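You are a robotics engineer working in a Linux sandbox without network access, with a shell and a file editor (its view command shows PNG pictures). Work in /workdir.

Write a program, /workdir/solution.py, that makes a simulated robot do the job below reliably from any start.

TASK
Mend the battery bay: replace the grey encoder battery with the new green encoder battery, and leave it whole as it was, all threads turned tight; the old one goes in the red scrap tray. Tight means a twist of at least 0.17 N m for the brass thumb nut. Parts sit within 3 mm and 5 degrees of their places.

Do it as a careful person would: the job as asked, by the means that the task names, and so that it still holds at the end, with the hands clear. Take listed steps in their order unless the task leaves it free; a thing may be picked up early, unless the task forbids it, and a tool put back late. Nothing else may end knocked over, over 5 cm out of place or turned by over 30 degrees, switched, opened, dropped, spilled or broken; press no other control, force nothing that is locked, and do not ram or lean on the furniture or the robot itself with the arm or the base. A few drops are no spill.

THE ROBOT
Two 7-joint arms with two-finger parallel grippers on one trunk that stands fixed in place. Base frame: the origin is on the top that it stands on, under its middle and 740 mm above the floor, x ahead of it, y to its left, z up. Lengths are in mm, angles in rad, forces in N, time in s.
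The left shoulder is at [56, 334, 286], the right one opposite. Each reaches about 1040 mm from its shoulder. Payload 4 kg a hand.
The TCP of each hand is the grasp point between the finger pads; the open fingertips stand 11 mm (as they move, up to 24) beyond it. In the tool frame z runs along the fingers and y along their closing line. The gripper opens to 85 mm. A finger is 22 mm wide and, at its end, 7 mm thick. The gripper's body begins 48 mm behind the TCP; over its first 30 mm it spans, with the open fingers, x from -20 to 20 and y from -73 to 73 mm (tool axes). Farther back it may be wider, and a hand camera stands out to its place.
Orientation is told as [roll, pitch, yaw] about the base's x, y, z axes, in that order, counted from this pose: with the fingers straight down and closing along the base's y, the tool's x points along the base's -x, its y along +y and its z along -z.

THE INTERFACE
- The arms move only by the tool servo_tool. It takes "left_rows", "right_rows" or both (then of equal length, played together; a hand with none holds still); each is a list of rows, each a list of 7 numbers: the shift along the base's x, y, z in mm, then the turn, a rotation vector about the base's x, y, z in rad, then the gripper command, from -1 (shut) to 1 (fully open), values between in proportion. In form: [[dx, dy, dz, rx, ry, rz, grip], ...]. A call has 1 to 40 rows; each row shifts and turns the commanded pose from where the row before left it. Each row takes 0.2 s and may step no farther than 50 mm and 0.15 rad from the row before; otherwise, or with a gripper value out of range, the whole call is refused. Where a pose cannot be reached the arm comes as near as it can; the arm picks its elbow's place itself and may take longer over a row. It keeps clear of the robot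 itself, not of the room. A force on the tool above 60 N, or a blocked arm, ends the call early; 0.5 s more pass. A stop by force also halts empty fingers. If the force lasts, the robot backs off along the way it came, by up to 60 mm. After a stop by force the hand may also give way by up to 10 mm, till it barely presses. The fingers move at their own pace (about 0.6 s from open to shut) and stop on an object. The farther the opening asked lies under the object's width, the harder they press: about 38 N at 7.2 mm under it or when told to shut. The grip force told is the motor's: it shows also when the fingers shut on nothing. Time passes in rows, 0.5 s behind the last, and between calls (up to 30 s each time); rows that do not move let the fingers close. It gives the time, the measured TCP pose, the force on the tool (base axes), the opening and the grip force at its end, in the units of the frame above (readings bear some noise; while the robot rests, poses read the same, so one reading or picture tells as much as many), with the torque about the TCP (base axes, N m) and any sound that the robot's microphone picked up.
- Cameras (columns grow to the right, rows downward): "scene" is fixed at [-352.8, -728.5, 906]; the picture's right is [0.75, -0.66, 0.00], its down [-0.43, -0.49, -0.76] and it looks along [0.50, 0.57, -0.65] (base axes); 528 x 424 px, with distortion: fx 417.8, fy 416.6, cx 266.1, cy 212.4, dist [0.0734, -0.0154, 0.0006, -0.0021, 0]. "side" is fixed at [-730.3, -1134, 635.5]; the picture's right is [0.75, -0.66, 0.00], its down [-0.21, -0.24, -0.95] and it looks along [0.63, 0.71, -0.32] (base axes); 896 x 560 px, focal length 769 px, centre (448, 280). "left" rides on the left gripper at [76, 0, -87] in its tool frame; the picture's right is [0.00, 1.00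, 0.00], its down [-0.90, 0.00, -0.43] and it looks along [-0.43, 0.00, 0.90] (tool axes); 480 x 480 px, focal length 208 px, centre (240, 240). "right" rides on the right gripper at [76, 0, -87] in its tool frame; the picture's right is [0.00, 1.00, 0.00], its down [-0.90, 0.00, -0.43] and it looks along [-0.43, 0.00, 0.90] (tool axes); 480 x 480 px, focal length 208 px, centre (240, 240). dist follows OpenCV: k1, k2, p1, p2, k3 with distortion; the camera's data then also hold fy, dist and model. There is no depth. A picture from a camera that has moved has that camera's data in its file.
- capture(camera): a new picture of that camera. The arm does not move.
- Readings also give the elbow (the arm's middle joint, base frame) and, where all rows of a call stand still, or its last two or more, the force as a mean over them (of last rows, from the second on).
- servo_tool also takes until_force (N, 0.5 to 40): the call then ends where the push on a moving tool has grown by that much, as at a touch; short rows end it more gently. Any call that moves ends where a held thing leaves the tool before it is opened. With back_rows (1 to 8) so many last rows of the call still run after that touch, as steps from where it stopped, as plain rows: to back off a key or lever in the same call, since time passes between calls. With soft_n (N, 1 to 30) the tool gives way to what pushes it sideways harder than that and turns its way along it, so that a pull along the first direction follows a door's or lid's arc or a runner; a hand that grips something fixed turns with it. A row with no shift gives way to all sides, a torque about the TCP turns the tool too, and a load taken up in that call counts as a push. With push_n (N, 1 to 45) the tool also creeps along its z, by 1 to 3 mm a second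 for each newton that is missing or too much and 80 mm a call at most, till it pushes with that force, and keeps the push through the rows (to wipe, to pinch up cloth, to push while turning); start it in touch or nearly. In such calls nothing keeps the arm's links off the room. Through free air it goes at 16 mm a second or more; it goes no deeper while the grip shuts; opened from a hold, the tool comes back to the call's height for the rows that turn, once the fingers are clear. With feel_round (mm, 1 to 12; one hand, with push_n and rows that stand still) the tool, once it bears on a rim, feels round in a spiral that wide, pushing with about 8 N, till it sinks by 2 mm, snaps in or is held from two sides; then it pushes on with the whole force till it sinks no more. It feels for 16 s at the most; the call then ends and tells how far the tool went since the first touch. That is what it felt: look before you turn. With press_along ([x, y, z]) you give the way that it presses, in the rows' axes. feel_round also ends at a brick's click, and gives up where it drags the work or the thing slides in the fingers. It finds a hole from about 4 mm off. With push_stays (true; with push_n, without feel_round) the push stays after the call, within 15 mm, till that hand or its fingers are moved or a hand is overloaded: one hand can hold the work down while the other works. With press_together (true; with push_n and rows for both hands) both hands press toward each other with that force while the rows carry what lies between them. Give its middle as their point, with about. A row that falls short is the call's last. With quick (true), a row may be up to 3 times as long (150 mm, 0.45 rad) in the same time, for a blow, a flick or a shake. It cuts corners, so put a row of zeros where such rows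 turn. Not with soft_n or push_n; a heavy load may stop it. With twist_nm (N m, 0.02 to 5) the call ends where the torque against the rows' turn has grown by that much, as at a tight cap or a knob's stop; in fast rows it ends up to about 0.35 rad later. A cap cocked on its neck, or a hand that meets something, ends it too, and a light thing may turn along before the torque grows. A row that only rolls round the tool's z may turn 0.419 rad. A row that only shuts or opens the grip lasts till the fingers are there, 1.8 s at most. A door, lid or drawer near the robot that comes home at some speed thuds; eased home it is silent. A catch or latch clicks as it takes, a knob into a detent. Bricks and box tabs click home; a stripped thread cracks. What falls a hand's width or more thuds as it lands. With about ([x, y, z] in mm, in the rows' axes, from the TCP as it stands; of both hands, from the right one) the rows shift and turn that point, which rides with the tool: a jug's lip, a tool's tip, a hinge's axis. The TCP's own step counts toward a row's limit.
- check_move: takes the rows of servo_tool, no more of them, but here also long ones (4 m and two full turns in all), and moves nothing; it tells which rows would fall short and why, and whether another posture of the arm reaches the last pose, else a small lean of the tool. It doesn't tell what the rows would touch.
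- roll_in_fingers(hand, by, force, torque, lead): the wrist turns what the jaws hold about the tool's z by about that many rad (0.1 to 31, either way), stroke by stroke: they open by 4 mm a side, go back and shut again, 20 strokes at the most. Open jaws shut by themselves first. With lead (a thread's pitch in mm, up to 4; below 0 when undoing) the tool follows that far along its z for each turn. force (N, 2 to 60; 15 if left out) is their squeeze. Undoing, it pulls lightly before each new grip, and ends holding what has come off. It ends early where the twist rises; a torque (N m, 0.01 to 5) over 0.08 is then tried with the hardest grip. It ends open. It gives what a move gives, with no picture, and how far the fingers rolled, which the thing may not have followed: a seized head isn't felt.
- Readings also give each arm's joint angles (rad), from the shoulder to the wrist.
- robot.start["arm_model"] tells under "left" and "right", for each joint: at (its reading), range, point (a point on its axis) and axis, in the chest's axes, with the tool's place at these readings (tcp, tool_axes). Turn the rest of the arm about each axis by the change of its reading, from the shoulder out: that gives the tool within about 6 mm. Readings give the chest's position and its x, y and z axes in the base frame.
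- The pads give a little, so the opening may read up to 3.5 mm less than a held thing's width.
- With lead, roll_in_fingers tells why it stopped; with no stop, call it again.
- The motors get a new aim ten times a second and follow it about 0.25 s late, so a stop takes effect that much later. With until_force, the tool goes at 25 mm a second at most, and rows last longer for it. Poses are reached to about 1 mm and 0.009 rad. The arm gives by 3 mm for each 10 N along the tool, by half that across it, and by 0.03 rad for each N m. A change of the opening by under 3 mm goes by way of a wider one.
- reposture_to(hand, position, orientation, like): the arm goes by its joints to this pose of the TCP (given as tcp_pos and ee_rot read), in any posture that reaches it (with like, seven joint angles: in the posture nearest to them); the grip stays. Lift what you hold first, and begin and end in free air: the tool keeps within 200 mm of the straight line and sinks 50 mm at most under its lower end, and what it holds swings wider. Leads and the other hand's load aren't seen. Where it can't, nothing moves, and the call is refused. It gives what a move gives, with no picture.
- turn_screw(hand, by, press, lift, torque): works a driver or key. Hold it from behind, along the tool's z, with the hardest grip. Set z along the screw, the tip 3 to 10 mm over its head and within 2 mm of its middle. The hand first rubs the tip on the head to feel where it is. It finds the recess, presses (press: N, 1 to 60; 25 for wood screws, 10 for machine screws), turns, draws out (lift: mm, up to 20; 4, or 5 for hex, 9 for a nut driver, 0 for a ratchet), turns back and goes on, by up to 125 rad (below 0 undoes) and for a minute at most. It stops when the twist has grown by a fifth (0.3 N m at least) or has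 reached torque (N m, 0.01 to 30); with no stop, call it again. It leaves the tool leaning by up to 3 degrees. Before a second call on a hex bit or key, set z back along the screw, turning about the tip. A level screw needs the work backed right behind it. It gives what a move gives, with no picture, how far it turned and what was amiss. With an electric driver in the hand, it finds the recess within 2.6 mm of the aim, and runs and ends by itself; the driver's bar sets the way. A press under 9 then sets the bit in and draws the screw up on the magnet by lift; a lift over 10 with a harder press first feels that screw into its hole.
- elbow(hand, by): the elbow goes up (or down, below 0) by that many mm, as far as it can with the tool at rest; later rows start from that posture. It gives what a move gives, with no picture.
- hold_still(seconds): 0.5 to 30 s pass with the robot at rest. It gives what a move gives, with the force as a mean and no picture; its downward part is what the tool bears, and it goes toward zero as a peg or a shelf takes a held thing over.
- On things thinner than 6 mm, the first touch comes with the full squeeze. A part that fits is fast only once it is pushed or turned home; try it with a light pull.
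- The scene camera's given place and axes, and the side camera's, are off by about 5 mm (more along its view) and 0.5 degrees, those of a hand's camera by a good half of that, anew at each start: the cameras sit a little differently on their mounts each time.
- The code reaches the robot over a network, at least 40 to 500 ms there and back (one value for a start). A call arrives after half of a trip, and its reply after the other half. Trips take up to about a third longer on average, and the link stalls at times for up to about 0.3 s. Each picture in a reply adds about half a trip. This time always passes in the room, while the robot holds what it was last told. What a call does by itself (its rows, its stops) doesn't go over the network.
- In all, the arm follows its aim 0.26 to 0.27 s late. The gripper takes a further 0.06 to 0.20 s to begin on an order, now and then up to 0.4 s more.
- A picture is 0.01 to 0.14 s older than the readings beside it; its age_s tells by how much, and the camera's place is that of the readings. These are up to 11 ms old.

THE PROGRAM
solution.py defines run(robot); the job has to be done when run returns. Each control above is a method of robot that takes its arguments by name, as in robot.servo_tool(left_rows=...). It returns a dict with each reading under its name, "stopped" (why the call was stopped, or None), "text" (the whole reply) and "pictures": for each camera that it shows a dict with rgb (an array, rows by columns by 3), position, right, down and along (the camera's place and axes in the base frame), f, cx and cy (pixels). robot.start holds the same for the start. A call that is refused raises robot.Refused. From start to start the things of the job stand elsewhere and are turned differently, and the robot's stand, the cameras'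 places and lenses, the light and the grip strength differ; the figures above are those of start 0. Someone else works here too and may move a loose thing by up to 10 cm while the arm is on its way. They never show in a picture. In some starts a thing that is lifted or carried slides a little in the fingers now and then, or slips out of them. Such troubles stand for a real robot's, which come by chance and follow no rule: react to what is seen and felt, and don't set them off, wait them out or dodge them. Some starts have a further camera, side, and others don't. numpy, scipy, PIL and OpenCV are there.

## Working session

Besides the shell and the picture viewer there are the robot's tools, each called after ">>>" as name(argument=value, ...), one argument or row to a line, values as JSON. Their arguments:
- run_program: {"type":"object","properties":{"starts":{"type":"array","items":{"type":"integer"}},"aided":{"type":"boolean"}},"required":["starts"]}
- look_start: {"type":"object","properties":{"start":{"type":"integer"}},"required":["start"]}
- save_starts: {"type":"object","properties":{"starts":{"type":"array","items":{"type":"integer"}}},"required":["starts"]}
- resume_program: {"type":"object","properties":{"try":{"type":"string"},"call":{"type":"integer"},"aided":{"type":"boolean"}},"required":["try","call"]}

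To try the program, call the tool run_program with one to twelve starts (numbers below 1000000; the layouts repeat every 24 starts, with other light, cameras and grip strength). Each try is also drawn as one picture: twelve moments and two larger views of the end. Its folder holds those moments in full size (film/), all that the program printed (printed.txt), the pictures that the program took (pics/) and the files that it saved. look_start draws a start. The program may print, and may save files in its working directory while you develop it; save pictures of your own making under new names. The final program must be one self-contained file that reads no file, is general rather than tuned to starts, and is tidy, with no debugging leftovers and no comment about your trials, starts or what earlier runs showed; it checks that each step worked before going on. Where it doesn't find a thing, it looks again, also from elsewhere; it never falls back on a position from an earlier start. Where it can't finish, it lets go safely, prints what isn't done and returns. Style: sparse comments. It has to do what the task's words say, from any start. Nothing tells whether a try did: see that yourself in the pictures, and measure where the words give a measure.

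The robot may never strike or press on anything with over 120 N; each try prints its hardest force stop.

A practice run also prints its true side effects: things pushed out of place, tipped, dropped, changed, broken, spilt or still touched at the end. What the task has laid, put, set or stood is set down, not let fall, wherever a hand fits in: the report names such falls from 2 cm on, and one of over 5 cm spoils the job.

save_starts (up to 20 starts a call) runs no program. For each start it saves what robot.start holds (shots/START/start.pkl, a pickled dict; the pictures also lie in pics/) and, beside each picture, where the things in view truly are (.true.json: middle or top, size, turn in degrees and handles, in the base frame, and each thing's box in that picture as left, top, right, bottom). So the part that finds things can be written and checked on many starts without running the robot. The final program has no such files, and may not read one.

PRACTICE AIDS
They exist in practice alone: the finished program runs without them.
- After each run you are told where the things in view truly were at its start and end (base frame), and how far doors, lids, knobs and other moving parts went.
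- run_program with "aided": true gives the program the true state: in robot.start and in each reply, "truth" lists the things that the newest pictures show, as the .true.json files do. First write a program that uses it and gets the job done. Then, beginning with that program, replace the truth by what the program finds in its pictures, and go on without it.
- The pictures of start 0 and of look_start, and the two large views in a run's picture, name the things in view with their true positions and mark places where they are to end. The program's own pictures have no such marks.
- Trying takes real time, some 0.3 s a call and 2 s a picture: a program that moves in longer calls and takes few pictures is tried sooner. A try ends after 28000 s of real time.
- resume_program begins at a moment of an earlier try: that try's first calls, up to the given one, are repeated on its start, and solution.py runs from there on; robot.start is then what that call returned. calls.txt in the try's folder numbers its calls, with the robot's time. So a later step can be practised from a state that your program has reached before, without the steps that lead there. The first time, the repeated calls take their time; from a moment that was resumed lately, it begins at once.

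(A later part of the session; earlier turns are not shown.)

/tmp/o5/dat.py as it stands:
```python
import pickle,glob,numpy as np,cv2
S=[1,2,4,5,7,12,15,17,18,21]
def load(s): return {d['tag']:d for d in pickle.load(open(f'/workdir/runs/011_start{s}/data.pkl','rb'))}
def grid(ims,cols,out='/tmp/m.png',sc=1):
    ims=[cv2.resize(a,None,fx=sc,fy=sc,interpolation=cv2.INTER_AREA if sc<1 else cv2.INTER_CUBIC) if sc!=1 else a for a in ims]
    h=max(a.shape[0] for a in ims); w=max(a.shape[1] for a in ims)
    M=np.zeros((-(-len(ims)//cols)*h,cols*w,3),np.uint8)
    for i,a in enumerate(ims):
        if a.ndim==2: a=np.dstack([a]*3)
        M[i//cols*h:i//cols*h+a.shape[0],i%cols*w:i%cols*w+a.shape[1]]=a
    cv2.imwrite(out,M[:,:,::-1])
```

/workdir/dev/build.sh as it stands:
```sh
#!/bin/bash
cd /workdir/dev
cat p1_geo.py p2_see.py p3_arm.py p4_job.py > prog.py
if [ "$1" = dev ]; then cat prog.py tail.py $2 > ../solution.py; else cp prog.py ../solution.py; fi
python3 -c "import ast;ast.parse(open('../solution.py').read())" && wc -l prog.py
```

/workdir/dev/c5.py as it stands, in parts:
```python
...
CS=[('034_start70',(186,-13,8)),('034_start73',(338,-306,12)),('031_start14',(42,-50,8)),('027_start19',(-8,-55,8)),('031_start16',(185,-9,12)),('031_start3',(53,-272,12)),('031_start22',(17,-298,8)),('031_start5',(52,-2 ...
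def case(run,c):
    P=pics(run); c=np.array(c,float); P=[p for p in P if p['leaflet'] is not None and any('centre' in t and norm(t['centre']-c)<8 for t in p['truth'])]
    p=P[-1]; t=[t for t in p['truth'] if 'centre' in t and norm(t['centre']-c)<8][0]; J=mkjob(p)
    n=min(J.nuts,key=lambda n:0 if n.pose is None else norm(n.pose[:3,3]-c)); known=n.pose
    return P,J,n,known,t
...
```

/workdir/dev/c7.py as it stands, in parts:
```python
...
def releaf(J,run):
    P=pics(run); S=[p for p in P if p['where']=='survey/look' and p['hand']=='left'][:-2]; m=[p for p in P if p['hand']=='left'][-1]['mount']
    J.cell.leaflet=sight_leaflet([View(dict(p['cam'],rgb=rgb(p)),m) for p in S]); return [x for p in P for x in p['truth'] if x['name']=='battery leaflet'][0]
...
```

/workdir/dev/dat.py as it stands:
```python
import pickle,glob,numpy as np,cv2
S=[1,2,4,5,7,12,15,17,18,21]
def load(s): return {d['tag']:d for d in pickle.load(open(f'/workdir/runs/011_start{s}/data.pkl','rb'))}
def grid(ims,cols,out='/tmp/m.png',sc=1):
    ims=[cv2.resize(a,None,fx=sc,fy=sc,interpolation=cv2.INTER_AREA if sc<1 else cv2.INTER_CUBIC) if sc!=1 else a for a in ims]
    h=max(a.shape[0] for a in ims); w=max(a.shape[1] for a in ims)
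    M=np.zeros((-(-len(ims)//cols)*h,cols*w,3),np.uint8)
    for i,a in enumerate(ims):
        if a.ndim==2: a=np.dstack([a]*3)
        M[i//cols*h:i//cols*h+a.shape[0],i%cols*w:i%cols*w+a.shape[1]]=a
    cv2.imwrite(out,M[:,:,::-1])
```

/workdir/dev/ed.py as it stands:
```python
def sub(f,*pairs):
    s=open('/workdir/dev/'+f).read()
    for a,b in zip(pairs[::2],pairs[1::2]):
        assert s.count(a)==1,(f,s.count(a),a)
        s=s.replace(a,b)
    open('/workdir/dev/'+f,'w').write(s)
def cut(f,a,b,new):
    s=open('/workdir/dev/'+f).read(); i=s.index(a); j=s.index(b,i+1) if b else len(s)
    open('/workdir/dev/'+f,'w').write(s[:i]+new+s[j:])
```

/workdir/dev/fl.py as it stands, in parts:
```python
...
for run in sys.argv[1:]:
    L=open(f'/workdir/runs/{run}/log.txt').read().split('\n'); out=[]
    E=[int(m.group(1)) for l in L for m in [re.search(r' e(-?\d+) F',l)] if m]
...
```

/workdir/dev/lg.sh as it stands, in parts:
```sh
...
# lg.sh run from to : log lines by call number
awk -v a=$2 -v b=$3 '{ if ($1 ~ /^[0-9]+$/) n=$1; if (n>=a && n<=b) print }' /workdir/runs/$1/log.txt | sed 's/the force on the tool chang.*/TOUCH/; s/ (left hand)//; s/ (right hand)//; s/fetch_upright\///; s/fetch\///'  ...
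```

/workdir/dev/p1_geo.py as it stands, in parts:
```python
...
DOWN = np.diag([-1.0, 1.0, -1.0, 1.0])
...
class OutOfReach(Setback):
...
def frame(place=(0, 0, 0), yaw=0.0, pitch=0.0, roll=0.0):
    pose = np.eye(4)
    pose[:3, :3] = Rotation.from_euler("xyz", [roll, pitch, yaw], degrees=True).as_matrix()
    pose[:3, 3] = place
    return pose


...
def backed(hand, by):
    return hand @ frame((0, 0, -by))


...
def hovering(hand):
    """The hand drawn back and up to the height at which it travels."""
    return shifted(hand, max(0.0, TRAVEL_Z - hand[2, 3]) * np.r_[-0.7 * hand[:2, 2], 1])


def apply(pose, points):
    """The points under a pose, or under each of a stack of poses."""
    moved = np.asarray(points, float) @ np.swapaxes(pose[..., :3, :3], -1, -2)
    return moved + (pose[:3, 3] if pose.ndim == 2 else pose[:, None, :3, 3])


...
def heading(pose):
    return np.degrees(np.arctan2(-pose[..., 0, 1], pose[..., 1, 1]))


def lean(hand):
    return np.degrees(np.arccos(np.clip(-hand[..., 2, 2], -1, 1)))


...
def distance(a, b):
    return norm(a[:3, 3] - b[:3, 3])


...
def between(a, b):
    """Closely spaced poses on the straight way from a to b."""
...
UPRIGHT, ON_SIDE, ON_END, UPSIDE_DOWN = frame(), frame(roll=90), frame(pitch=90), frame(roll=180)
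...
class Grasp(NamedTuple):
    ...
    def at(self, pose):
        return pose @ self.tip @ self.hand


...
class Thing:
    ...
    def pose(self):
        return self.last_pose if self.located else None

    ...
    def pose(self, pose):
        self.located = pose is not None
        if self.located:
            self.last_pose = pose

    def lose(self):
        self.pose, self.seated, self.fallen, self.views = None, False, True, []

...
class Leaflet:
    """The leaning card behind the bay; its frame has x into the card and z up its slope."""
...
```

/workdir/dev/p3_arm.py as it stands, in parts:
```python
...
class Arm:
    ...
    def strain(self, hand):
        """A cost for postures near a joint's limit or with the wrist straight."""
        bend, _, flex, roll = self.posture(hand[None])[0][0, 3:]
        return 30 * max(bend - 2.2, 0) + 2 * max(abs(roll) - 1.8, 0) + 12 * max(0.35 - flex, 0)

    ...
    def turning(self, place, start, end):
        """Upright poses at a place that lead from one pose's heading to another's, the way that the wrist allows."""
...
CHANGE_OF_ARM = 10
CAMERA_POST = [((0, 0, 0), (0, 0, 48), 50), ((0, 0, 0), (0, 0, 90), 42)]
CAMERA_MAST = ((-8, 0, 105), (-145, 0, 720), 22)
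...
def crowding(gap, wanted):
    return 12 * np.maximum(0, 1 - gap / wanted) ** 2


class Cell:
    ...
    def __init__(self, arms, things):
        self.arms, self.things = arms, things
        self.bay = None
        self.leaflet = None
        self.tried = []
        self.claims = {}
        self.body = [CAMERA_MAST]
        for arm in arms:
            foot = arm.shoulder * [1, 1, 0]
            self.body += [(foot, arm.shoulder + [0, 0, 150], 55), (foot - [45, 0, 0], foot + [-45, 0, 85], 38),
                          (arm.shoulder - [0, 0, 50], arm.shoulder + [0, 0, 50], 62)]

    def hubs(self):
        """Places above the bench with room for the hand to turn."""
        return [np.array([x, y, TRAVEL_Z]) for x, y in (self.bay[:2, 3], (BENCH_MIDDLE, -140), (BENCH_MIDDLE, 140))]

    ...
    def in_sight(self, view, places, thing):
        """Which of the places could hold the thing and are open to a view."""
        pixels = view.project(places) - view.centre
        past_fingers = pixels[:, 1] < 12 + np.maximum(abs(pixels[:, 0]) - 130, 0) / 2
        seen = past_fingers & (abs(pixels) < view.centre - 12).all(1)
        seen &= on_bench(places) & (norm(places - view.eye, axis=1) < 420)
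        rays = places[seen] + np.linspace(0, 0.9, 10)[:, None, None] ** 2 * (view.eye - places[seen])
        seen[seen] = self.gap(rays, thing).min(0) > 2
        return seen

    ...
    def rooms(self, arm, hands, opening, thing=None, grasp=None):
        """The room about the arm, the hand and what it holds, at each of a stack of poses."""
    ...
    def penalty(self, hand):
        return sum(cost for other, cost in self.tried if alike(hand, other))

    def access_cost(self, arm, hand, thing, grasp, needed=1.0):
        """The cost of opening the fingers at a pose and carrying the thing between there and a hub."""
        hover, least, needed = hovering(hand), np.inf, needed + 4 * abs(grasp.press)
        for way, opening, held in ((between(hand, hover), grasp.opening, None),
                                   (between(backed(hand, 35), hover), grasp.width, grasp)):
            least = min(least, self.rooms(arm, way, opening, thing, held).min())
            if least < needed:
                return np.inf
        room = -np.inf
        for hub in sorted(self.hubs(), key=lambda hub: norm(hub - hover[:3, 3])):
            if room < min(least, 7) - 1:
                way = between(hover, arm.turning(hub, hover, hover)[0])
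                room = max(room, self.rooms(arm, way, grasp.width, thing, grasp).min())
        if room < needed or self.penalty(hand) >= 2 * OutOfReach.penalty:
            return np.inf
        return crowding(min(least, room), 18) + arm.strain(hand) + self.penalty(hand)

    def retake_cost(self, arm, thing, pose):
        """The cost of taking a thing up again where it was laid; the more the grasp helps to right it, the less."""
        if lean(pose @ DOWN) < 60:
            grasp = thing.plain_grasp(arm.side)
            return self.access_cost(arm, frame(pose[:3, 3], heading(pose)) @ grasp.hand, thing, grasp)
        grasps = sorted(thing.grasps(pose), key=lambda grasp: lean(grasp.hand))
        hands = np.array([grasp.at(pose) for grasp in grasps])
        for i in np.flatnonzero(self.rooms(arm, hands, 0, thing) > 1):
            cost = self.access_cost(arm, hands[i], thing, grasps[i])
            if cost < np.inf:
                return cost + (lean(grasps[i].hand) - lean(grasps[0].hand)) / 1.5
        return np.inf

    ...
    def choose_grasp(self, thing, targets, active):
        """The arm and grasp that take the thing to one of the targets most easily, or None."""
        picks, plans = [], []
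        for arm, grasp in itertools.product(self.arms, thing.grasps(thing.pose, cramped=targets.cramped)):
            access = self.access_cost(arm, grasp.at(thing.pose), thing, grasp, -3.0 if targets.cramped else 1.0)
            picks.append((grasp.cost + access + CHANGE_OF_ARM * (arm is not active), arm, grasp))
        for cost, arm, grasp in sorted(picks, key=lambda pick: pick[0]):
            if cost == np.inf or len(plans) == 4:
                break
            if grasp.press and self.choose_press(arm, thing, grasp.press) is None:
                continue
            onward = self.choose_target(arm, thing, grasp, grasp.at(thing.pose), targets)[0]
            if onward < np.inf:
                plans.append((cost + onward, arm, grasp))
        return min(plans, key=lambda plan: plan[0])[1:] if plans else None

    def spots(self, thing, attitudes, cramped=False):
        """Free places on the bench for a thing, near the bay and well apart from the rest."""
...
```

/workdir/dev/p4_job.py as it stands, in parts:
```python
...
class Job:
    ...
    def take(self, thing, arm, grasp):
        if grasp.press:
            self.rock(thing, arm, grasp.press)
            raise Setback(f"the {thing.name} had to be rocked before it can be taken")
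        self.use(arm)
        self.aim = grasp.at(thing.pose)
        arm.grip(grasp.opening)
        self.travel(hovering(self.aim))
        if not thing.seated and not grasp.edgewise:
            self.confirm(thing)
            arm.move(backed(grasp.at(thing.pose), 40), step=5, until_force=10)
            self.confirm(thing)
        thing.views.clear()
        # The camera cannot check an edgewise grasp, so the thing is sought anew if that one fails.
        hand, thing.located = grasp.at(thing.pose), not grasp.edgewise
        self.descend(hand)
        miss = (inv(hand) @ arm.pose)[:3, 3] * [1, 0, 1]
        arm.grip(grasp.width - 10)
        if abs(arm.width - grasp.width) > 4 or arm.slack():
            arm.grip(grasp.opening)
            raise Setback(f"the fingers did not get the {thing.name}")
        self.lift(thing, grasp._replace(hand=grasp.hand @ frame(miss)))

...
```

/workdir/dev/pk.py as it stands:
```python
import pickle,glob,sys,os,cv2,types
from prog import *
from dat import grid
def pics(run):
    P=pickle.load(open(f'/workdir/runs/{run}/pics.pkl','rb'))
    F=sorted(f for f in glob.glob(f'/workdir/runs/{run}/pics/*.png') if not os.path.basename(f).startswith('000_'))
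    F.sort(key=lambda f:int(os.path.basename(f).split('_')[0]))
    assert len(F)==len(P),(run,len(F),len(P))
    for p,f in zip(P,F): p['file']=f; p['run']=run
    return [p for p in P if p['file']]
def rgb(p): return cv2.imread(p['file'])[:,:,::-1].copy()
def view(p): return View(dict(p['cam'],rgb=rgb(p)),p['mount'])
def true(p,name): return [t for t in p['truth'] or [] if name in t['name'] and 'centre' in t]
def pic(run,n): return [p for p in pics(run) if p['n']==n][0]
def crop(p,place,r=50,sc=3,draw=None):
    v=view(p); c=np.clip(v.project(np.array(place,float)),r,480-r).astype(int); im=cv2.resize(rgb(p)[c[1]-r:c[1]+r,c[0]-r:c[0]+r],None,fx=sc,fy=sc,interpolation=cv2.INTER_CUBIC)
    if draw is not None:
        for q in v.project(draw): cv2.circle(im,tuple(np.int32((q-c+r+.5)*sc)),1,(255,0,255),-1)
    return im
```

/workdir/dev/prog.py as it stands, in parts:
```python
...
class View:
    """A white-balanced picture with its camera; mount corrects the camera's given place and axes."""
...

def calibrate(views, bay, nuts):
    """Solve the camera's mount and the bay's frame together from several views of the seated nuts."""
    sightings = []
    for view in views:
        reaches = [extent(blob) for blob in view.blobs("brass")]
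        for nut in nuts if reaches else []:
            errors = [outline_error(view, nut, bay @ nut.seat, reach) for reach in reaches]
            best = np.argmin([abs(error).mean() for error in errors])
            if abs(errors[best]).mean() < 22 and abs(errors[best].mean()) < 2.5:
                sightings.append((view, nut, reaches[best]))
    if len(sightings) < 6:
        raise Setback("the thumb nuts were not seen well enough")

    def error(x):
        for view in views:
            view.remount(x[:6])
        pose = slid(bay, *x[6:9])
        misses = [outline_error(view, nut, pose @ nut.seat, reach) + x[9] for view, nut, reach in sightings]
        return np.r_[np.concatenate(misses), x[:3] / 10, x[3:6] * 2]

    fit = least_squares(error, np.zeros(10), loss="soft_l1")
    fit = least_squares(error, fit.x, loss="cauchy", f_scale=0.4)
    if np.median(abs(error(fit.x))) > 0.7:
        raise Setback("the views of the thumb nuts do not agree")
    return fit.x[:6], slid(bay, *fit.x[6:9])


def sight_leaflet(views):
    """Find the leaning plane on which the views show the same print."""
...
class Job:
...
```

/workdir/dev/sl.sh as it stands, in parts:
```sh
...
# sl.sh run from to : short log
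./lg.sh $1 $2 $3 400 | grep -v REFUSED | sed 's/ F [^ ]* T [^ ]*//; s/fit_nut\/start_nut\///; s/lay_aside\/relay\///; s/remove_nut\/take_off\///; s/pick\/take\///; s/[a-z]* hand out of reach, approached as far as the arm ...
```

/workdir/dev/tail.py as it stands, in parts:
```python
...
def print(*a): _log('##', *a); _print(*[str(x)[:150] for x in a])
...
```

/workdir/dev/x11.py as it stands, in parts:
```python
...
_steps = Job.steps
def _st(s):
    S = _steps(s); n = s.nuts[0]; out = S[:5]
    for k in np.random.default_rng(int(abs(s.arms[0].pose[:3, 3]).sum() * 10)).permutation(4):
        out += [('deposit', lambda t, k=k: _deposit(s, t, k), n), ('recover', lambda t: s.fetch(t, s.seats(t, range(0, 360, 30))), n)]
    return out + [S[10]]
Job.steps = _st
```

```bash
cd /workdir/dev; export OMP_NUM_THREADS=1; python3 - <<'E'
from ed import *
sub('p3_arm.py','pixels[:, 1] < 12 +','pixels[:, 1] < 15 +')
sub('p4_job.py','backed(grasp.at(thing.pose), 40)','backed(grasp.at(thing.pose), 46)')
E
./build.sh dev; cat > c9.py <<'E'
from c5 import *
D=pickle.load(open('/tmp/cs.pkl','rb'))
for k in (2,6,7,8):
    run,c=CS[k]; P,J,n,known,t=case(run,c); _,J.cell.leaflet,n.pose=D[k]; n.seated=False; C=J.cell
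    X=list(itertools.product(range(0,360,5),np.arange(-60,61,7.5),(0,10,-10,20,-20),(0,5,-5,9,-9)))
    H=np.array([frame(n.pose[:3,3],y,0,r)@frame(pitch=p)@DOWN@frame((o,0,-19)) for y,p,r,o in X]); X=np.array(X)
    low=np.min([apply(H,[(s*11,0,24)])[:,0,2] for s in (-1,1)],0); H[:,2,3]+=np.maximum(2-low,0); ok=(2-low)<6.5
    for op in (37,31):
      for a in J.arms:
        R=np.where(ok,C.rooms(a,H,op,n),-np.inf); I=np.argsort(-R)[:400]; I=I[R[I]>-12]
        Q=np.array([C.rooms(a,between(H[i],hovering(H[i])),op,n).min() for i in I]); out=[]
        for sel in ((X[I,2]==0)&(abs(X[I,1])<=45),X[I,2]==0,X[I,2]<99):
            if sel.any(): j=np.argmax(np.where(sel,Q,-1e9)); out.append(f'{Q[j]:.1f}{X[I[j]].tolist()}')
        print(c,op,a.name,*out,flush=True)
E
timeout 500 python3 c9.py
```

```text
1721 prog.py
(42, -50, 8) 37 right -9.8[120.0, 0.0, 0.0, 9.0] -9.8[120.0, 0.0, 0.0, 9.0] -9.8[120.0, 0.0, 0.0, 9.0]
(42, -50, 8) 37 left -3.6[80.0, -22.5, 0.0, 9.0] -3.6[80.0, -22.5, 0.0, 9.0] 3.2[95.0, -15.0, -20.0, 9.0]
(42, -50, 8) 31 right -7.1[110.0, 0.0, 0.0, 9.0] -7.1[110.0, 0.0, 0.0, 9.0] -7.1[110.0, 0.0, 0.0, 9.0]
(42, -50, 8) 31 left -1.6[80.0, -22.5, 0.0, 9.0] -1.6[80.0, -22.5, 0.0, 9.0] 4.7[110.0, -7.5, -20.0, 5.0]
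(17, -298, 8) 37 right
(17, -298, 8) 37 left
(17, -298, 8) 31 right
(17, -298, 8) 31 left
(52, -291, 8) 37 right
(52, -291, 8) 37 left
(52, -291, 8) 31 right
(52, -291, 8) 31 left
(111, -381, 12) 37 right 4.7[110.0, -37.5, 0.0, 9.0] 4.7[110.0, -37.5, 0.0, 9.0] 11.5[305.0, 37.5, 20.0, -9.0]
(111, -381, 12) 37 left -25.7[155.0, -22.5, 20.0, 9.0] -25.7[155.0, -22.5, 20.0, 9.0] -14.3[165.0, -22.5, 20.0, 9.0]
(111, -381, 12) 31 right 4.7[110.0, -37.5, 0.0, 9.0] 4.7[110.0, -37.5, 0.0, 9.0] 10.9[305.0, 37.5, 20.0, -9.0]
(111, -381, 12) 31 left -25.7[155.0, -22.5, 20.0, 9.0] -25.7[155.0, -22.5, 20.0, 9.0] -14.3[165.0, -22.5, 20.0, 9.0]
```

```bash
cd /workdir/dev; export OMP_NUM_THREADS=1; python3 - <<'E'
from ed import *
cut('p3_arm.py','    def access_cost(','    def retake_cost(','''    def access_cost(self, arm, hand, thing, grasp, cramped=False):
        """The cost of opening the fingers at a pose and carrying the thing between there and a hub.

        If cramped, the way down, which is felt, may use up the allowances made about the obstacles.
        """
        hover, least, needed = hovering(hand), np.inf, 1 - 4 * cramped + 4 * abs(grasp.press)
        for way, opening, held in ((between(hand, hover), grasp.opening, None),
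                                   (between(backed(hand, 35), hover), grasp.width, grasp)):
            least = min(least, self.rooms(arm, way, opening, thing, held).min())
            if least < needed - 5 * cramped:
                return np.inf
        room = -np.inf
        for hub in sorted(self.hubs(), key=lambda hub: norm(hub - hover[:3, 3])):
            if room < max(min(least, 7) - 1, needed):
                way = between(hover, arm.turning(hub, hover, hover)[0])
                room = max(room, self.rooms(arm, way, grasp.width, thing, grasp).min())
        if room < needed or self.penalty(hand) >= 2 * OutOfReach.penalty:
            return np.inf
        return crowding(min(least, room), 18) + arm.strain(hand) + self.penalty(hand)

''')
sub('p3_arm.py','thing, grasp, -3.0 if targets.cramped else 1.0)','thing, grasp, targets.cramped)',
'return 12 * np.maximum(0, 1 - gap / wanted) ** 2','return 12 * np.maximum(0, 1 - gap / wanted) ** 2 + 3 * np.maximum(0, -gap)',
'''            self.body += [(foot, arm.shoulder + [0, 0, 150], 55), (foot - [45, 0, 0], foot + [-45, 0, 85], 38),
                          (arm.shoulder - [0, 0, 50], arm.shoulder + [0, 0, 50], 62)]
''','',
'''        self.body = [CAMERA_MAST]
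        for arm in arms:
            foot = arm.shoulder * [1, 1, 0]
''','''        self.body = [CAMERA_MAST] + [(*(arm.shoulder * [1, 1, 0] + ends), radius)
                                     for arm in arms for *ends, radius in ARM_COLUMN]
''',
'CAMERA_POST = [','''ARM_COLUMN = [((0, 0, 0), (0, 0, 30), 46), ((0, 0, 30), (0, 0, 436), 55), ((0, 0, 236), (0, 0, 336), 62),
              ((-45, 0, 0), (-45, 0, 85), 38)]
CAMERA_POST = [''')
E
./build.sh dev; cat > c10.py <<'E'
from c5 import *
import time
D=pickle.load(open('/tmp/cs.pkl','rb'))
for k in range(len(CS)):
    run,c=CS[k]; P,J,n,known,t=case(run,c); _,J.cell.leaflet,n.pose=D[k]; n.seated=False; n.fallen=True; out='NONE'; t0=time.time()
    if k==1: n.pose=frame((336,-306,12.5),-10)@ON_SIDE
    for cr,(i,A) in itertools.product((False,True),enumerate(n.layings)):
        p=J.cell.choose_grasp(n,J.cell.spots(n,A,cr),J.arm)
        if p: h=p[1].at(n.pose); out=f'{p[0].name} cr{cr} lay{i} h{heading(h):.0f} l{lean(h):.0f} {h[:3,3].round()} room {J.cell.rooms(p[0],between(h,hovering(h)),p[1].opening,n).min():.1f}'; break
    print(run,c,out,f'{time.time()-t0:.0f}s',P[0]['n'],flush=True)
E
timeout 560 python3 c10.py; tail -n 2 ../runs/034_start70/calls.txt | cut -c1-150; tail -n1 ../runs/034_start70/log.txt | cut -c1-60; grep -c REFUSED ../runs/034_start70/log.txt;  tail -n 1 ../runs/031_start5/calls.txt | cut -c1-100; tail -n1 ../runs/031_start5/log.txt | cut -c1-60; grep -c REFUSED ../runs/031_start5/log.txt
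```

```text
1723 prog.py
034_start70 (186, -13, 8) left crTrue lay0 h-0 l0 [178. -13.  27.] room 2.8 6s 184
034_start73 (338, -306, 12) left crTrue lay2 h-10 l15 [ 322. -303.   33.] room 7.1 48s 545
031_start14 (42, -50, 8) left crTrue lay0 h82 l15 [ 39. -63.  28.] room -5.0 5s 400
027_start19 (-8, -55, 8) left crTrue lay0 h90 l15 [ -8. -65.  28.] room 1.2 6s 110
031_start16 (185, -9, 12) left crTrue lay2 h8 l0 [182. -16.  31.] room 3.2 36s 229
031_start3 (53, -272, 12) right crTrue lay2 h-108 l45 [  62. -250.   35.] room 0.2 20s 474
031_start22 (17, -298, 8) NONE 21s 748
031_start5 (52, -291, 8) NONE 22s 822
027_start7 (111, -381, 12) NONE 16s 151
033_start7 (178, -116, 11) left crTrue lay0 h0 l0 [ 173. -114.   27.] room 1.2 7s 180
188 485.3 s reposture_to
189 487.6 s reposture_to
189 t488 L finish/rest/walk/swing p 149.9,740.2,400.1 r -0.1
0
847 2038.9 s reposture_to
878 t2039 R finish/rest/walk/swing p 149.5,-740.7,400.1 r 0.
31
```

```bash
cd /workdir/dev; export OMP_NUM_THREADS=1; sed -i 's/for k in (2,6,7,8)/for k in (6,7,8)/; s/for op in (37,31)/for op in (37,)/; s/R\[I\]>-12/R[I]>-30/' c9.py; timeout 300 python3 c9.py
cat > mkres.py <<'E'
# usage: mkres.py run:n:thingattr ... -> x12.py resume harness
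from pk import *
T={}
for a in sys.argv[1:]:
    run,n,name=a.split(':'); P=pics(run); p=[p for p in P if p['n']>=int(n)][0]; n=p['n']
    ref=sum(1 for l in open(f'/workdir/runs/{run}/log.txt') if 'REFUSED' in l and int(l.split()[0])<n)
    arms={q['hand']:(q['mount'].tolist(),q['bay'].tolist()) for q in P if q['bay'] is not None}
    if len(arms)<2:
        import re
        for h,l in zip(('right','left'),[l for l in open(f'/workdir/runs/{run}/log.txt') if 'calibrate' in l]):
            v=[float(x) for x in re.findall(r'-?\d+\.?\d*(?:e[-+]\d+)?',l)]; arms.setdefault(h,(v[:6],frame(v[6:9],v[9]).tolist()))
    S=[q for q in P if q['where']=='survey/look' and q['hand']=='left'][:-2]
    F=sight_leaflet([View(dict(q['cam'],rgb=rgb(q)),np.array(arms['left'][0])) for q in S]).foot; yaw=float(heading(F)); y=F[1,3]/np.cos(np.radians(yaw))
    lost=[k for k,v in p['known'].items() if v is None]
    T[run]=dict(pos=p['pose'][:3,3].tolist(),hand=p['hand'],arms=arms,leaf=(float(F[0,3]+y*np.sin(np.radians(yaw))),float(y),yaw),known={k:v if v is None else v.tolist() for k,v in p['known'].items()},lost=lost[0])
    print(run,'call',n-ref,lost)
open('/workdir/dev/x12.py','w').write('_T = '+repr(T)+'''
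def _st(s):
    t = min(_T.values(), key=lambda t: norm(s.arms[t['hand'] == 'left'].pose[:3, 3] - t['pos']))
    s.arm = s.arms[t['hand'] == 'left']; s.cell.leaflet = Leaflet(*t['leaf'])
    for a in s.arms:
        a.mount, a.bay = map(np.array, t['arms'][a.name]); a.opening = float(a.width); s.stations[a] = 3 * (a is s.arm)
    s.cell.bay = s.arm.bay
    for x in s.cell.things:
        k = t['known'][x.name]; x.pose = k and np.array(k); x.seated = x is not s.tray and k is not None and distance(x.pose, s.cell.bay @ x.seat) < 4
        if x.name == t['lost']: x.lose(); lost = x
    S = _steps(s)
    if lost is s.old: return [S[7]]
    return [('lay', s.take_off, lost)] + [q for q in S[8:12] if q[2] is lost and (s.cover.seated or lost not in s.nuts)]
_steps, Job.steps = Job.steps, _st
''')
E
python3 mkres.py 034_start70:184: 034_start73:540: 031_start14:400: 027_start19:110: 031_start16:229: 031_start3:474: 032_start59:200: ; ./build.sh dev x12.py
```

```text
(17, -298, 8) 37 right -19.1[270.0, -45.0, 0.0, 0.0] -13.9[260.0, -60.0, 0.0, 0.0] -12.2[280.0, -45.0, -20.0, 0.0]
(17, -298, 8) 37 left -17.6[305.0, -30.0, 0.0, 5.0] -14.0[85.0, 52.5, 0.0, 0.0] -11.8[290.0, -30.0, 10.0, 5.0]
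(52, -291, 8) 37 right -11.4[275.0, -45.0, 0.0, 0.0] -11.4[275.0, -45.0, 0.0, 0.0] -9.7[280.0, -52.5, -20.0, 0.0]
(52, -291, 8) 37 left -27.5[95.0, 45.0, 0.0, 0.0] -12.7[90.0, 52.5, 0.0, 0.0] -9.7[100.0, 52.5, 20.0, 0.0]
(111, -381, 12) 37 right 8.6[105.0, -37.5, 0.0, 9.0] 8.6[105.0, -37.5, 0.0, 9.0] 17.3[120.0, -37.5, -20.0, 9.0]
(111, -381, 12) 37 left -26.8[195.0, -30.0, 0.0, 9.0] -26.8[195.0, -30.0, 0.0, 9.0] -14.3[165.0, -22.5, 20.0, 9.0]
034_start70 call 184 ['left thumb nut']
034_start73 call 535 ['left thumb nut']
031_start14 call 400 ['right thumb nut']
027_start19 call 110 ['right thumb nut']
031_start16 call 229 ['left thumb nut']
031_start3 call 474 ['left thumb nut']
032_start59 call 200 ['left thumb nut']
1723 prog.py
```

>>> resume_program(
  try="034_start70",
  call=184,
  aided=true,
)

```text
start 70: the program ran to its end; ended at 735 s after 119 calls; force stops 0; side effects: none; picture: runs/035_start70/film.png
truly, at the start (base frame, mm): battery cover middle [115.0, 0.0, 87.0], turned -90.0 degrees; green encoder battery middle [47.0, -142.0, 13.0], turned -120.0 degrees; brass thumb nut middle [115.0, 56.0, 90.0], turned -90.0 degrees; brass thumb nut middle [115.0, -56.0, 90.0], turned -90.0 degrees; grey encoder battery middle [115.0, 0.0, 63.0], turned -90.0 degrees; red scrap tray top [75.0, 189.0, 4.0], turned -64.0 degrees; gripper leaflet middle [214.0, -690.0, 133.0], turned -90.0 degrees; carton leaflet middle [234.0, 910.0, 133.0], turned -90.0 degrees; red tape gun middle [-86.0, 644.0, 29.0], turned 10.0 degrees
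truly, at the end (base frame, mm): battery cover middle [115.0, 0.0, 87.0], turned -90.0 degrees; green encoder battery middle [47.0, -142.0, 13.0], turned -120.0 degrees; brass thumb nut middle [115.0, 56.0, 90.0], turned 163.0 degrees; brass thumb nut middle [197.0, -288.0, 8.0], turned 94.0 degrees; grey encoder battery middle [115.0, 0.0, 63.0], turned -90.0 degrees; red scrap tray top [75.0, 189.0, 4.0], turned -64.0 degrees; gripper leaflet middle [214.0, -690.0, 133.0], turned -90.0 degrees; carton leaflet middle [234.0, 910.0, 133.0], turned -90.0 degrees; red tape gun middle [-86.0, 644.0, 29.0], turned 10.0 degrees
Setback: the fingers met something on their way down
The battery bay is mended.
```

>>> resume_program(
  try="031_start16",
  call=229,
  aided=true,
)

```text
start 16: the program ran to its end; ended at 1612 s after 246 calls; force stops 0; side effects: none; picture: runs/036_start16/film.png
truly, at the start (base frame, mm): battery cover middle [115.0, 0.0, 87.0], turned -90.0 degrees; green encoder battery middle [71.0, -117.0, 13.0], turned 79.0 degrees; brass thumb nut middle [115.0, 56.0, 90.0], turned -90.0 degrees; brass thumb nut middle [115.0, -56.0, 90.0], turned -90.0 degrees; grey encoder battery middle [115.0, 0.0, 63.0], turned -90.0 degrees; red scrap tray top [49.0, 178.0, 4.0], turned -115.0 degrees; gripper leaflet middle [214.0, -690.0, 133.0], turned -90.0 degrees; carton leaflet middle [234.0, 910.0, 133.0], turned -90.0 degrees; red tape gun middle [-86.0, 644.0, 29.0], turned 10.0 degrees
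truly, at the end (base frame, mm): battery cover middle [115.0, 0.0, 87.0], turned -90.0 degrees; green encoder battery middle [71.0, -117.0, 13.0], turned 79.0 degrees; brass thumb nut middle [185.0, -9.0, 12.0], turned 78.0 degrees; brass thumb nut middle [131.0, -129.0, 8.0], turned 35.0 degrees; grey encoder battery middle [115.0, 0.0, 63.0], turned -90.0 degrees; red scrap tray top [49.0, 178.0, 4.0], turned -115.0 degrees; gripper leaflet middle [214.0, -690.0, 133.0], turned -90.0 degrees; carton leaflet middle [234.0, 910.0, 133.0], turned -90.0 degrees; red tape gun middle [-86.0, 644.0, 29.0], turned 10.0 degrees
Setback: the left thumb nut is not where it was
Setback: the left thumb nut is not where it was
Setback: the left thumb nut is not where it was
Setback: the left thumb nut is not where it was
Setback: the left thumb nut is not where it was
Setback: the left thumb nut is not where it was
Setback: the fingers met something on their way down
Setback: the left thumb nut is not where it was
Setback: the left thumb nut is not where it was
Setback: the left thumb nut is not where it was
Setback: the left thumb nut is not where it was
Setback: the left thumb nut is not where it was
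Setback: the left thumb nut is not where it was
Setback: the left thumb nut is not where it was
Setback: the left thumb nut is not where it was
Setback: the left thumb nut is not where it was
Setback: the left thumb nut is not where it was
Setback: the left thumb nut is not where it was
Setback: the left thumb nut is not where it was
Setback: the left hand met something
Setback: the left thumb nut is not where it was
Setback: the left thumb nut is not where it was
Setback: the left thumb nut is not where it was
Setback: the left thumb nut is not where it was
Setback: the left thumb nut is not where it was
Setback: the left thumb nut is not where it was
Setback: the left thumb nut is not where it was
Setback: the left thumb nut is not where it was
Stopped: too many setbacks. Not done: lay; refit and tighten the left thumb nut.
```

>>> resume_program(
  try="031_start14",
  call=400,
  aided=true,
)

```text
start 14: the program ran to its end; ended at 1253 s after 97 calls; force stops 0; side effects: eb flat was dropped, not set down; picture: runs/037_start14/film.png
truly, at the start (base frame, mm): battery cover middle [115.0, 0.0, 87.0], turned -90.0 degrees; green encoder battery middle [3.0, -142.0, 13.0], turned 12.0 degrees; brass thumb nut middle [115.0, 56.0, 90.0], turned -90.0 degrees; brass thumb nut middle [115.0, -56.0, 90.0], turned -90.0 degrees; grey encoder battery middle [115.0, 0.0, 63.0], turned -90.0 degrees; red scrap tray top [26.0, 143.0, 4.0], turned -78.0 degrees; gripper leaflet middle [214.0, -690.0, 133.0], turned -90.0 degrees; carton leaflet middle [234.0, 910.0, 133.0], turned -90.0 degrees; red tape gun middle [-86.0, 644.0, 29.0], turned 10.0 degrees
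truly, at the end (base frame, mm): battery cover middle [116.0, 1.0, 87.0], turned -90.0 degrees; green encoder battery middle [115.0, 0.0, 63.0], turned -89.0 degrees; brass thumb nut middle [150.0, -229.0, 8.0], turned 154.0 degrees; brass thumb nut middle [42.0, -50.0, 8.0], turned 30.0 degrees; grey encoder battery middle [26.0, 143.0, 17.0], turned -78.0 degrees; red scrap tray top [26.0, 143.0, 4.0], turned -78.0 degrees; gripper leaflet middle [214.0, -690.0, 133.0], turned -90.0 degrees; carton leaflet middle [234.0, 910.0, 133.0], turned -90.0 degrees; red tape gun middle [-86.0, 644.0, 29.0], turned 10.0 degrees
Setback: the right thumb nut is not where it was
Setback: the right thumb nut is not where it was
Setback: the right thumb nut is not where it was
Setback: the left hand fell short of its goal
Setback: the right thumb nut is not where it was
Setback: the left hand met something
Setback: the left hand fell short of its goal
Setback: the left hand fell short of its goal
Setback: the left hand fell short of its goal
Setback: the right thumb nut is not where it was
Setback: the right thumb nut is not where it was
Stopped: there is no room to handle the right thumb nut. Not done: lay; refit and tighten the right thumb nut.
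```

```bash
cd /workdir/dev; for r in 035_start70 036_start16 037_start14; do echo == $r; grep -E "sight (left|right)|##|STOP|reach" ../runs/$r/log.txt | grep -v "nut 0.0 " | grep -v "not where" | sed 's/.*thumb nut 0/ 0/; s/ t[0-9]* L [a-z_/]*take\// /; s/ T [^ ]* w [^ ]*//; s/the force on the tool chang.*//; s/[a-z]* hand out of reach, approached as far as the arm can: /OOR /; s/ [0-9.]*s$//' | tr -s ' ' | cut -c1-150 | head -$([ $r = 035_start70 ] && echo 9 || echo 24); done
```

```text
== 035_start70
 0.77 [186.9 -13.2 8. ] -0.0 up [0. 0. 1.]
 0.91 [187.3 -12.5 8. ] 0.0 up [0. 0. 1.]
 0.74 [187. -12.9 8. ] -0.0 up [0. 0. 1.]
9 descend/touch p 178.2,-12.7,33.0 r -0.1,-0.1,0.0 q -0.0,0.0,0.4,1.9 e149 F -0.1,-0.4,0.8 STOP row 9 (left hand): 
## Setback: the fingers met something on their way down
 0.91 [187.2 -12.8 8. ] -0.0 up [0. 0. 1.]
 0.75 [186.9 -12.9 8. ] 0.0 up [0. 0. 1.]
15 descend/touch p 178.0,-13.0,32.8 r 0.0,0.0,0.0 q -0.0,0.1,0.4,1.8 e152 F 0.1,-1.2,0.7 STOP row 8 (left hand): 
22 t509 L take_off/lay_aside/relay/set_down/touch p 106.1,-144.0,33.8 r -0.1,0.0,-0.2 q -0.1,0.1,0.6,1.6 e110 F -0.2,0.4,0.2 STOP row 21 (left hand): 
== 036_start16
 0.63 [190.5 -14.9 12.5] 68.7 up [0.4 0.9 0. ]
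 0.65 [189.6 -13. 12.5] 72.8 up [0.3 1. 0. ]
 0.72 [190.2 -9. 8. ] -0.0 up [0. 0. 1.]
 0.67 [191.7 -8.1 8. ] 0.0 up [0. 0. 1.]
 0.76 [189.2 -8.4 8. ] -0.0 up [0. 0. 1.]
 0.49 [188.2 -9.6 8. ] -175.1 up [ 0. 0. -1.]
 0.48 [188.5 -9.5 8. ] -175.2 up [ 0. 0. -1.]
 0.72 [188.2 -10.3 8. ] -0.0 up [0. 0. 1.]
 0.49 [188.5 -9.6 8. ] 177.1 up [ 0. 0. -1.]
 0.47 [188.1 -9.6 8. ] 176.9 up [ 0. 0. -1.]
 0.72 [188.4 -10.5 8. ] 2.0 up [0. 0. 1.]
 0.44 [188.4 -9.7 8. ] 179.6 up [ 0. 0. -1.]
 0.48 [188.6 -9.5 8. ] 179.3 up [ 0. 0. -1.]
 0.7 [188.4 -10.2 8. ] 8.0 up [0. 0. 1.]
 0.79 [188.5 -9.8 8. ] 8.0 up [0. 0. 1.]
 0.77 [188.2 -9.2 8. ] 8.0 up [0. 0. 1.]
43 descend/touch p 181.2,-12.0,38.4 r 0.3,-0.2,29.7 q 0.0,0.0,0.4,1.4 e143 F 3.7,-0.3,-0.5 STOP row 7 (left hand): 
## Setback: the fingers met something on their way down
 0.71 [189.6 -11.5 12.5] -14.0 up [ 0.9 -0.4 0. ]
 0.55 [188.4 -8.7 12.5] 130.3 up [ 0.9 -0.4 0. ]
 0.72 [189.2 -11. 12.5] -27.4 up [ 0.9 -0.4 0. ]
 0.58 [186.1 -10.4 12.5] 161.5 up [ 0.9 -0.4 0. ]
 0.67 [185.9 -10.4 12.5] 167.6 up [ 0.9 -0.4 0. ]
 0.76 [187.8 -9. 8. ] -170.0 up [0. 0. 1.]
== 037_start14
 0.96 [ 41.1 -49.6 8. ] -0.0 up [0. 0. 1.]
 0.95 [ 41.2 -49.1 8. ] 0.0 up [0. 0. 1.]
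 0.59 [ 42.3 -50.1 8. ] 178.6 up [ 0. 0. -1.]
 0.76 [ 42.1 -49.8 8. ] 177.6 up [ 0. 0. -1.]
 0.96 [ 41.1 -49.7 8. ] 4.0 up [0. 0. 1.]
 0.61 [ 42.6 -50.2 8. ] 170.3 up [ 0. 0. -1.]
 0.62 [ 42.5 -50.3 8. ] 170.6 up [ 0. 0. -1.]
 0.51 [ 42.4 -49.9 8. ] 171.0 up [ 0. 0. -1.]
27 descend/move p 35.9,-72.8,67.6 r 0.4,-14.9,72.7 q -0.0,0.1,1.0,0.2 e47 F 0.1,0.4,-0.4 OOR row 2 (row 2: the arm would meet the robot's body; short 
## Setback: the left hand fell short of its goal
 0.96 [ 41. -49.5 8. ] -0.0 up [0. 0. 1.]
 0.95 [ 41.1 -49.6 8. ] -0.0 up [0. 0. 1.]
 0.76 [ 43.6 -51.9 8. ] -0.5 up [0. 0. 1.]
39 descend/move p 45.2,-59.3,60.7 r 0.1,-14.8,119.5 q -0.1,-0.1,0.9,-0.4 e91 F -2.8,0.0,2.4 STOP row 5 (left hand): 
## Setback: the left hand met something
 0.97 [ 42. -49.3 8. ] 0.0 up [0. 0. 1.]
 0.95 [ 41.9 -49.1 8. ] 0.0 up [0. 0. 1.]
50 descend/move p 29.4,-80.7,62.2 r 0.0,-29.9,68.2 q 0.0,0.1,1.3,0.2 e16 F -0.3,-0.1,-0.8 OOR row 3 (row 3: the arm would meet the robot's body; short
## Setback: the left hand fell short of its goal
 0.95 [ 41.7 -49.7 8. ] 0.0 up [0. 0. 1.]
 0.94 [ 41.8 -49.3 8. ] 0.0 up [0. 0. 1.]
60 descend/move p 38.7,-70.5,60.4 r 0.2,-15.1,81.9 q 0.0,0.0,1.0,0.1 e42 F 0.5,0.7,-0.1 OOR row 4 (row 4: the arm would meet the robot's body; short b
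61 descend/move p 39.1,-71.3,59.7 r 0.0,-15.2,82.0 q 0.0,0.0,1.0,0.1 e43 F 1.0,0.4,0.2 OOR row 1 (row 1: the arm would meet the robot's body; short by
62 descend/move p 38.8,-71.4,59.5 r -0.2,-15.3,82.0 q 0.0,0.0,1.0,0.1 e42 F -0.1,-0.1,-1.0 OOR row 1 (row 1: the arm would meet the robot's body; shor
```

```bash
cd /workdir/dev; export OMP_NUM_THREADS=1; python3 lint.py; ./build.sh; wc /workdir/solution.py; cat build.sh; grep -n "truth\|open(\|imwrite\|DEV\|log(" /workdir/solution.py | head -20
```

```text
unused local spin grasp
['# A hand that leans sideways on a straight wrist throws the elbow out.', "# Balls about the hand that the robot's controller keeps clear of its own body.", '# The camera cannot check an edgewise grasp, so the thing is sought anew if that one fails.']
1723 prog.py
 1723  9625 80991 /workdir/solution.py
#!/bin/bash
cd /workdir/dev
cat p1_geo.py p2_see.py p3_arm.py p4_job.py > prog.py
if [ "$1" = dev ]; then cat prog.py tail.py $2 > ../solution.py; else cp prog.py ../solution.py; fi
python3 -c "import ast;ast.parse(open('../solution.py').read())" && wc -l prog.py
528:        level = cv2.GaussianBlur(np.log(self.grey + 0.15), (0, 0), blur)
648:    return np.log(np.asarray(rgb, np.float32) + 0.15)
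```

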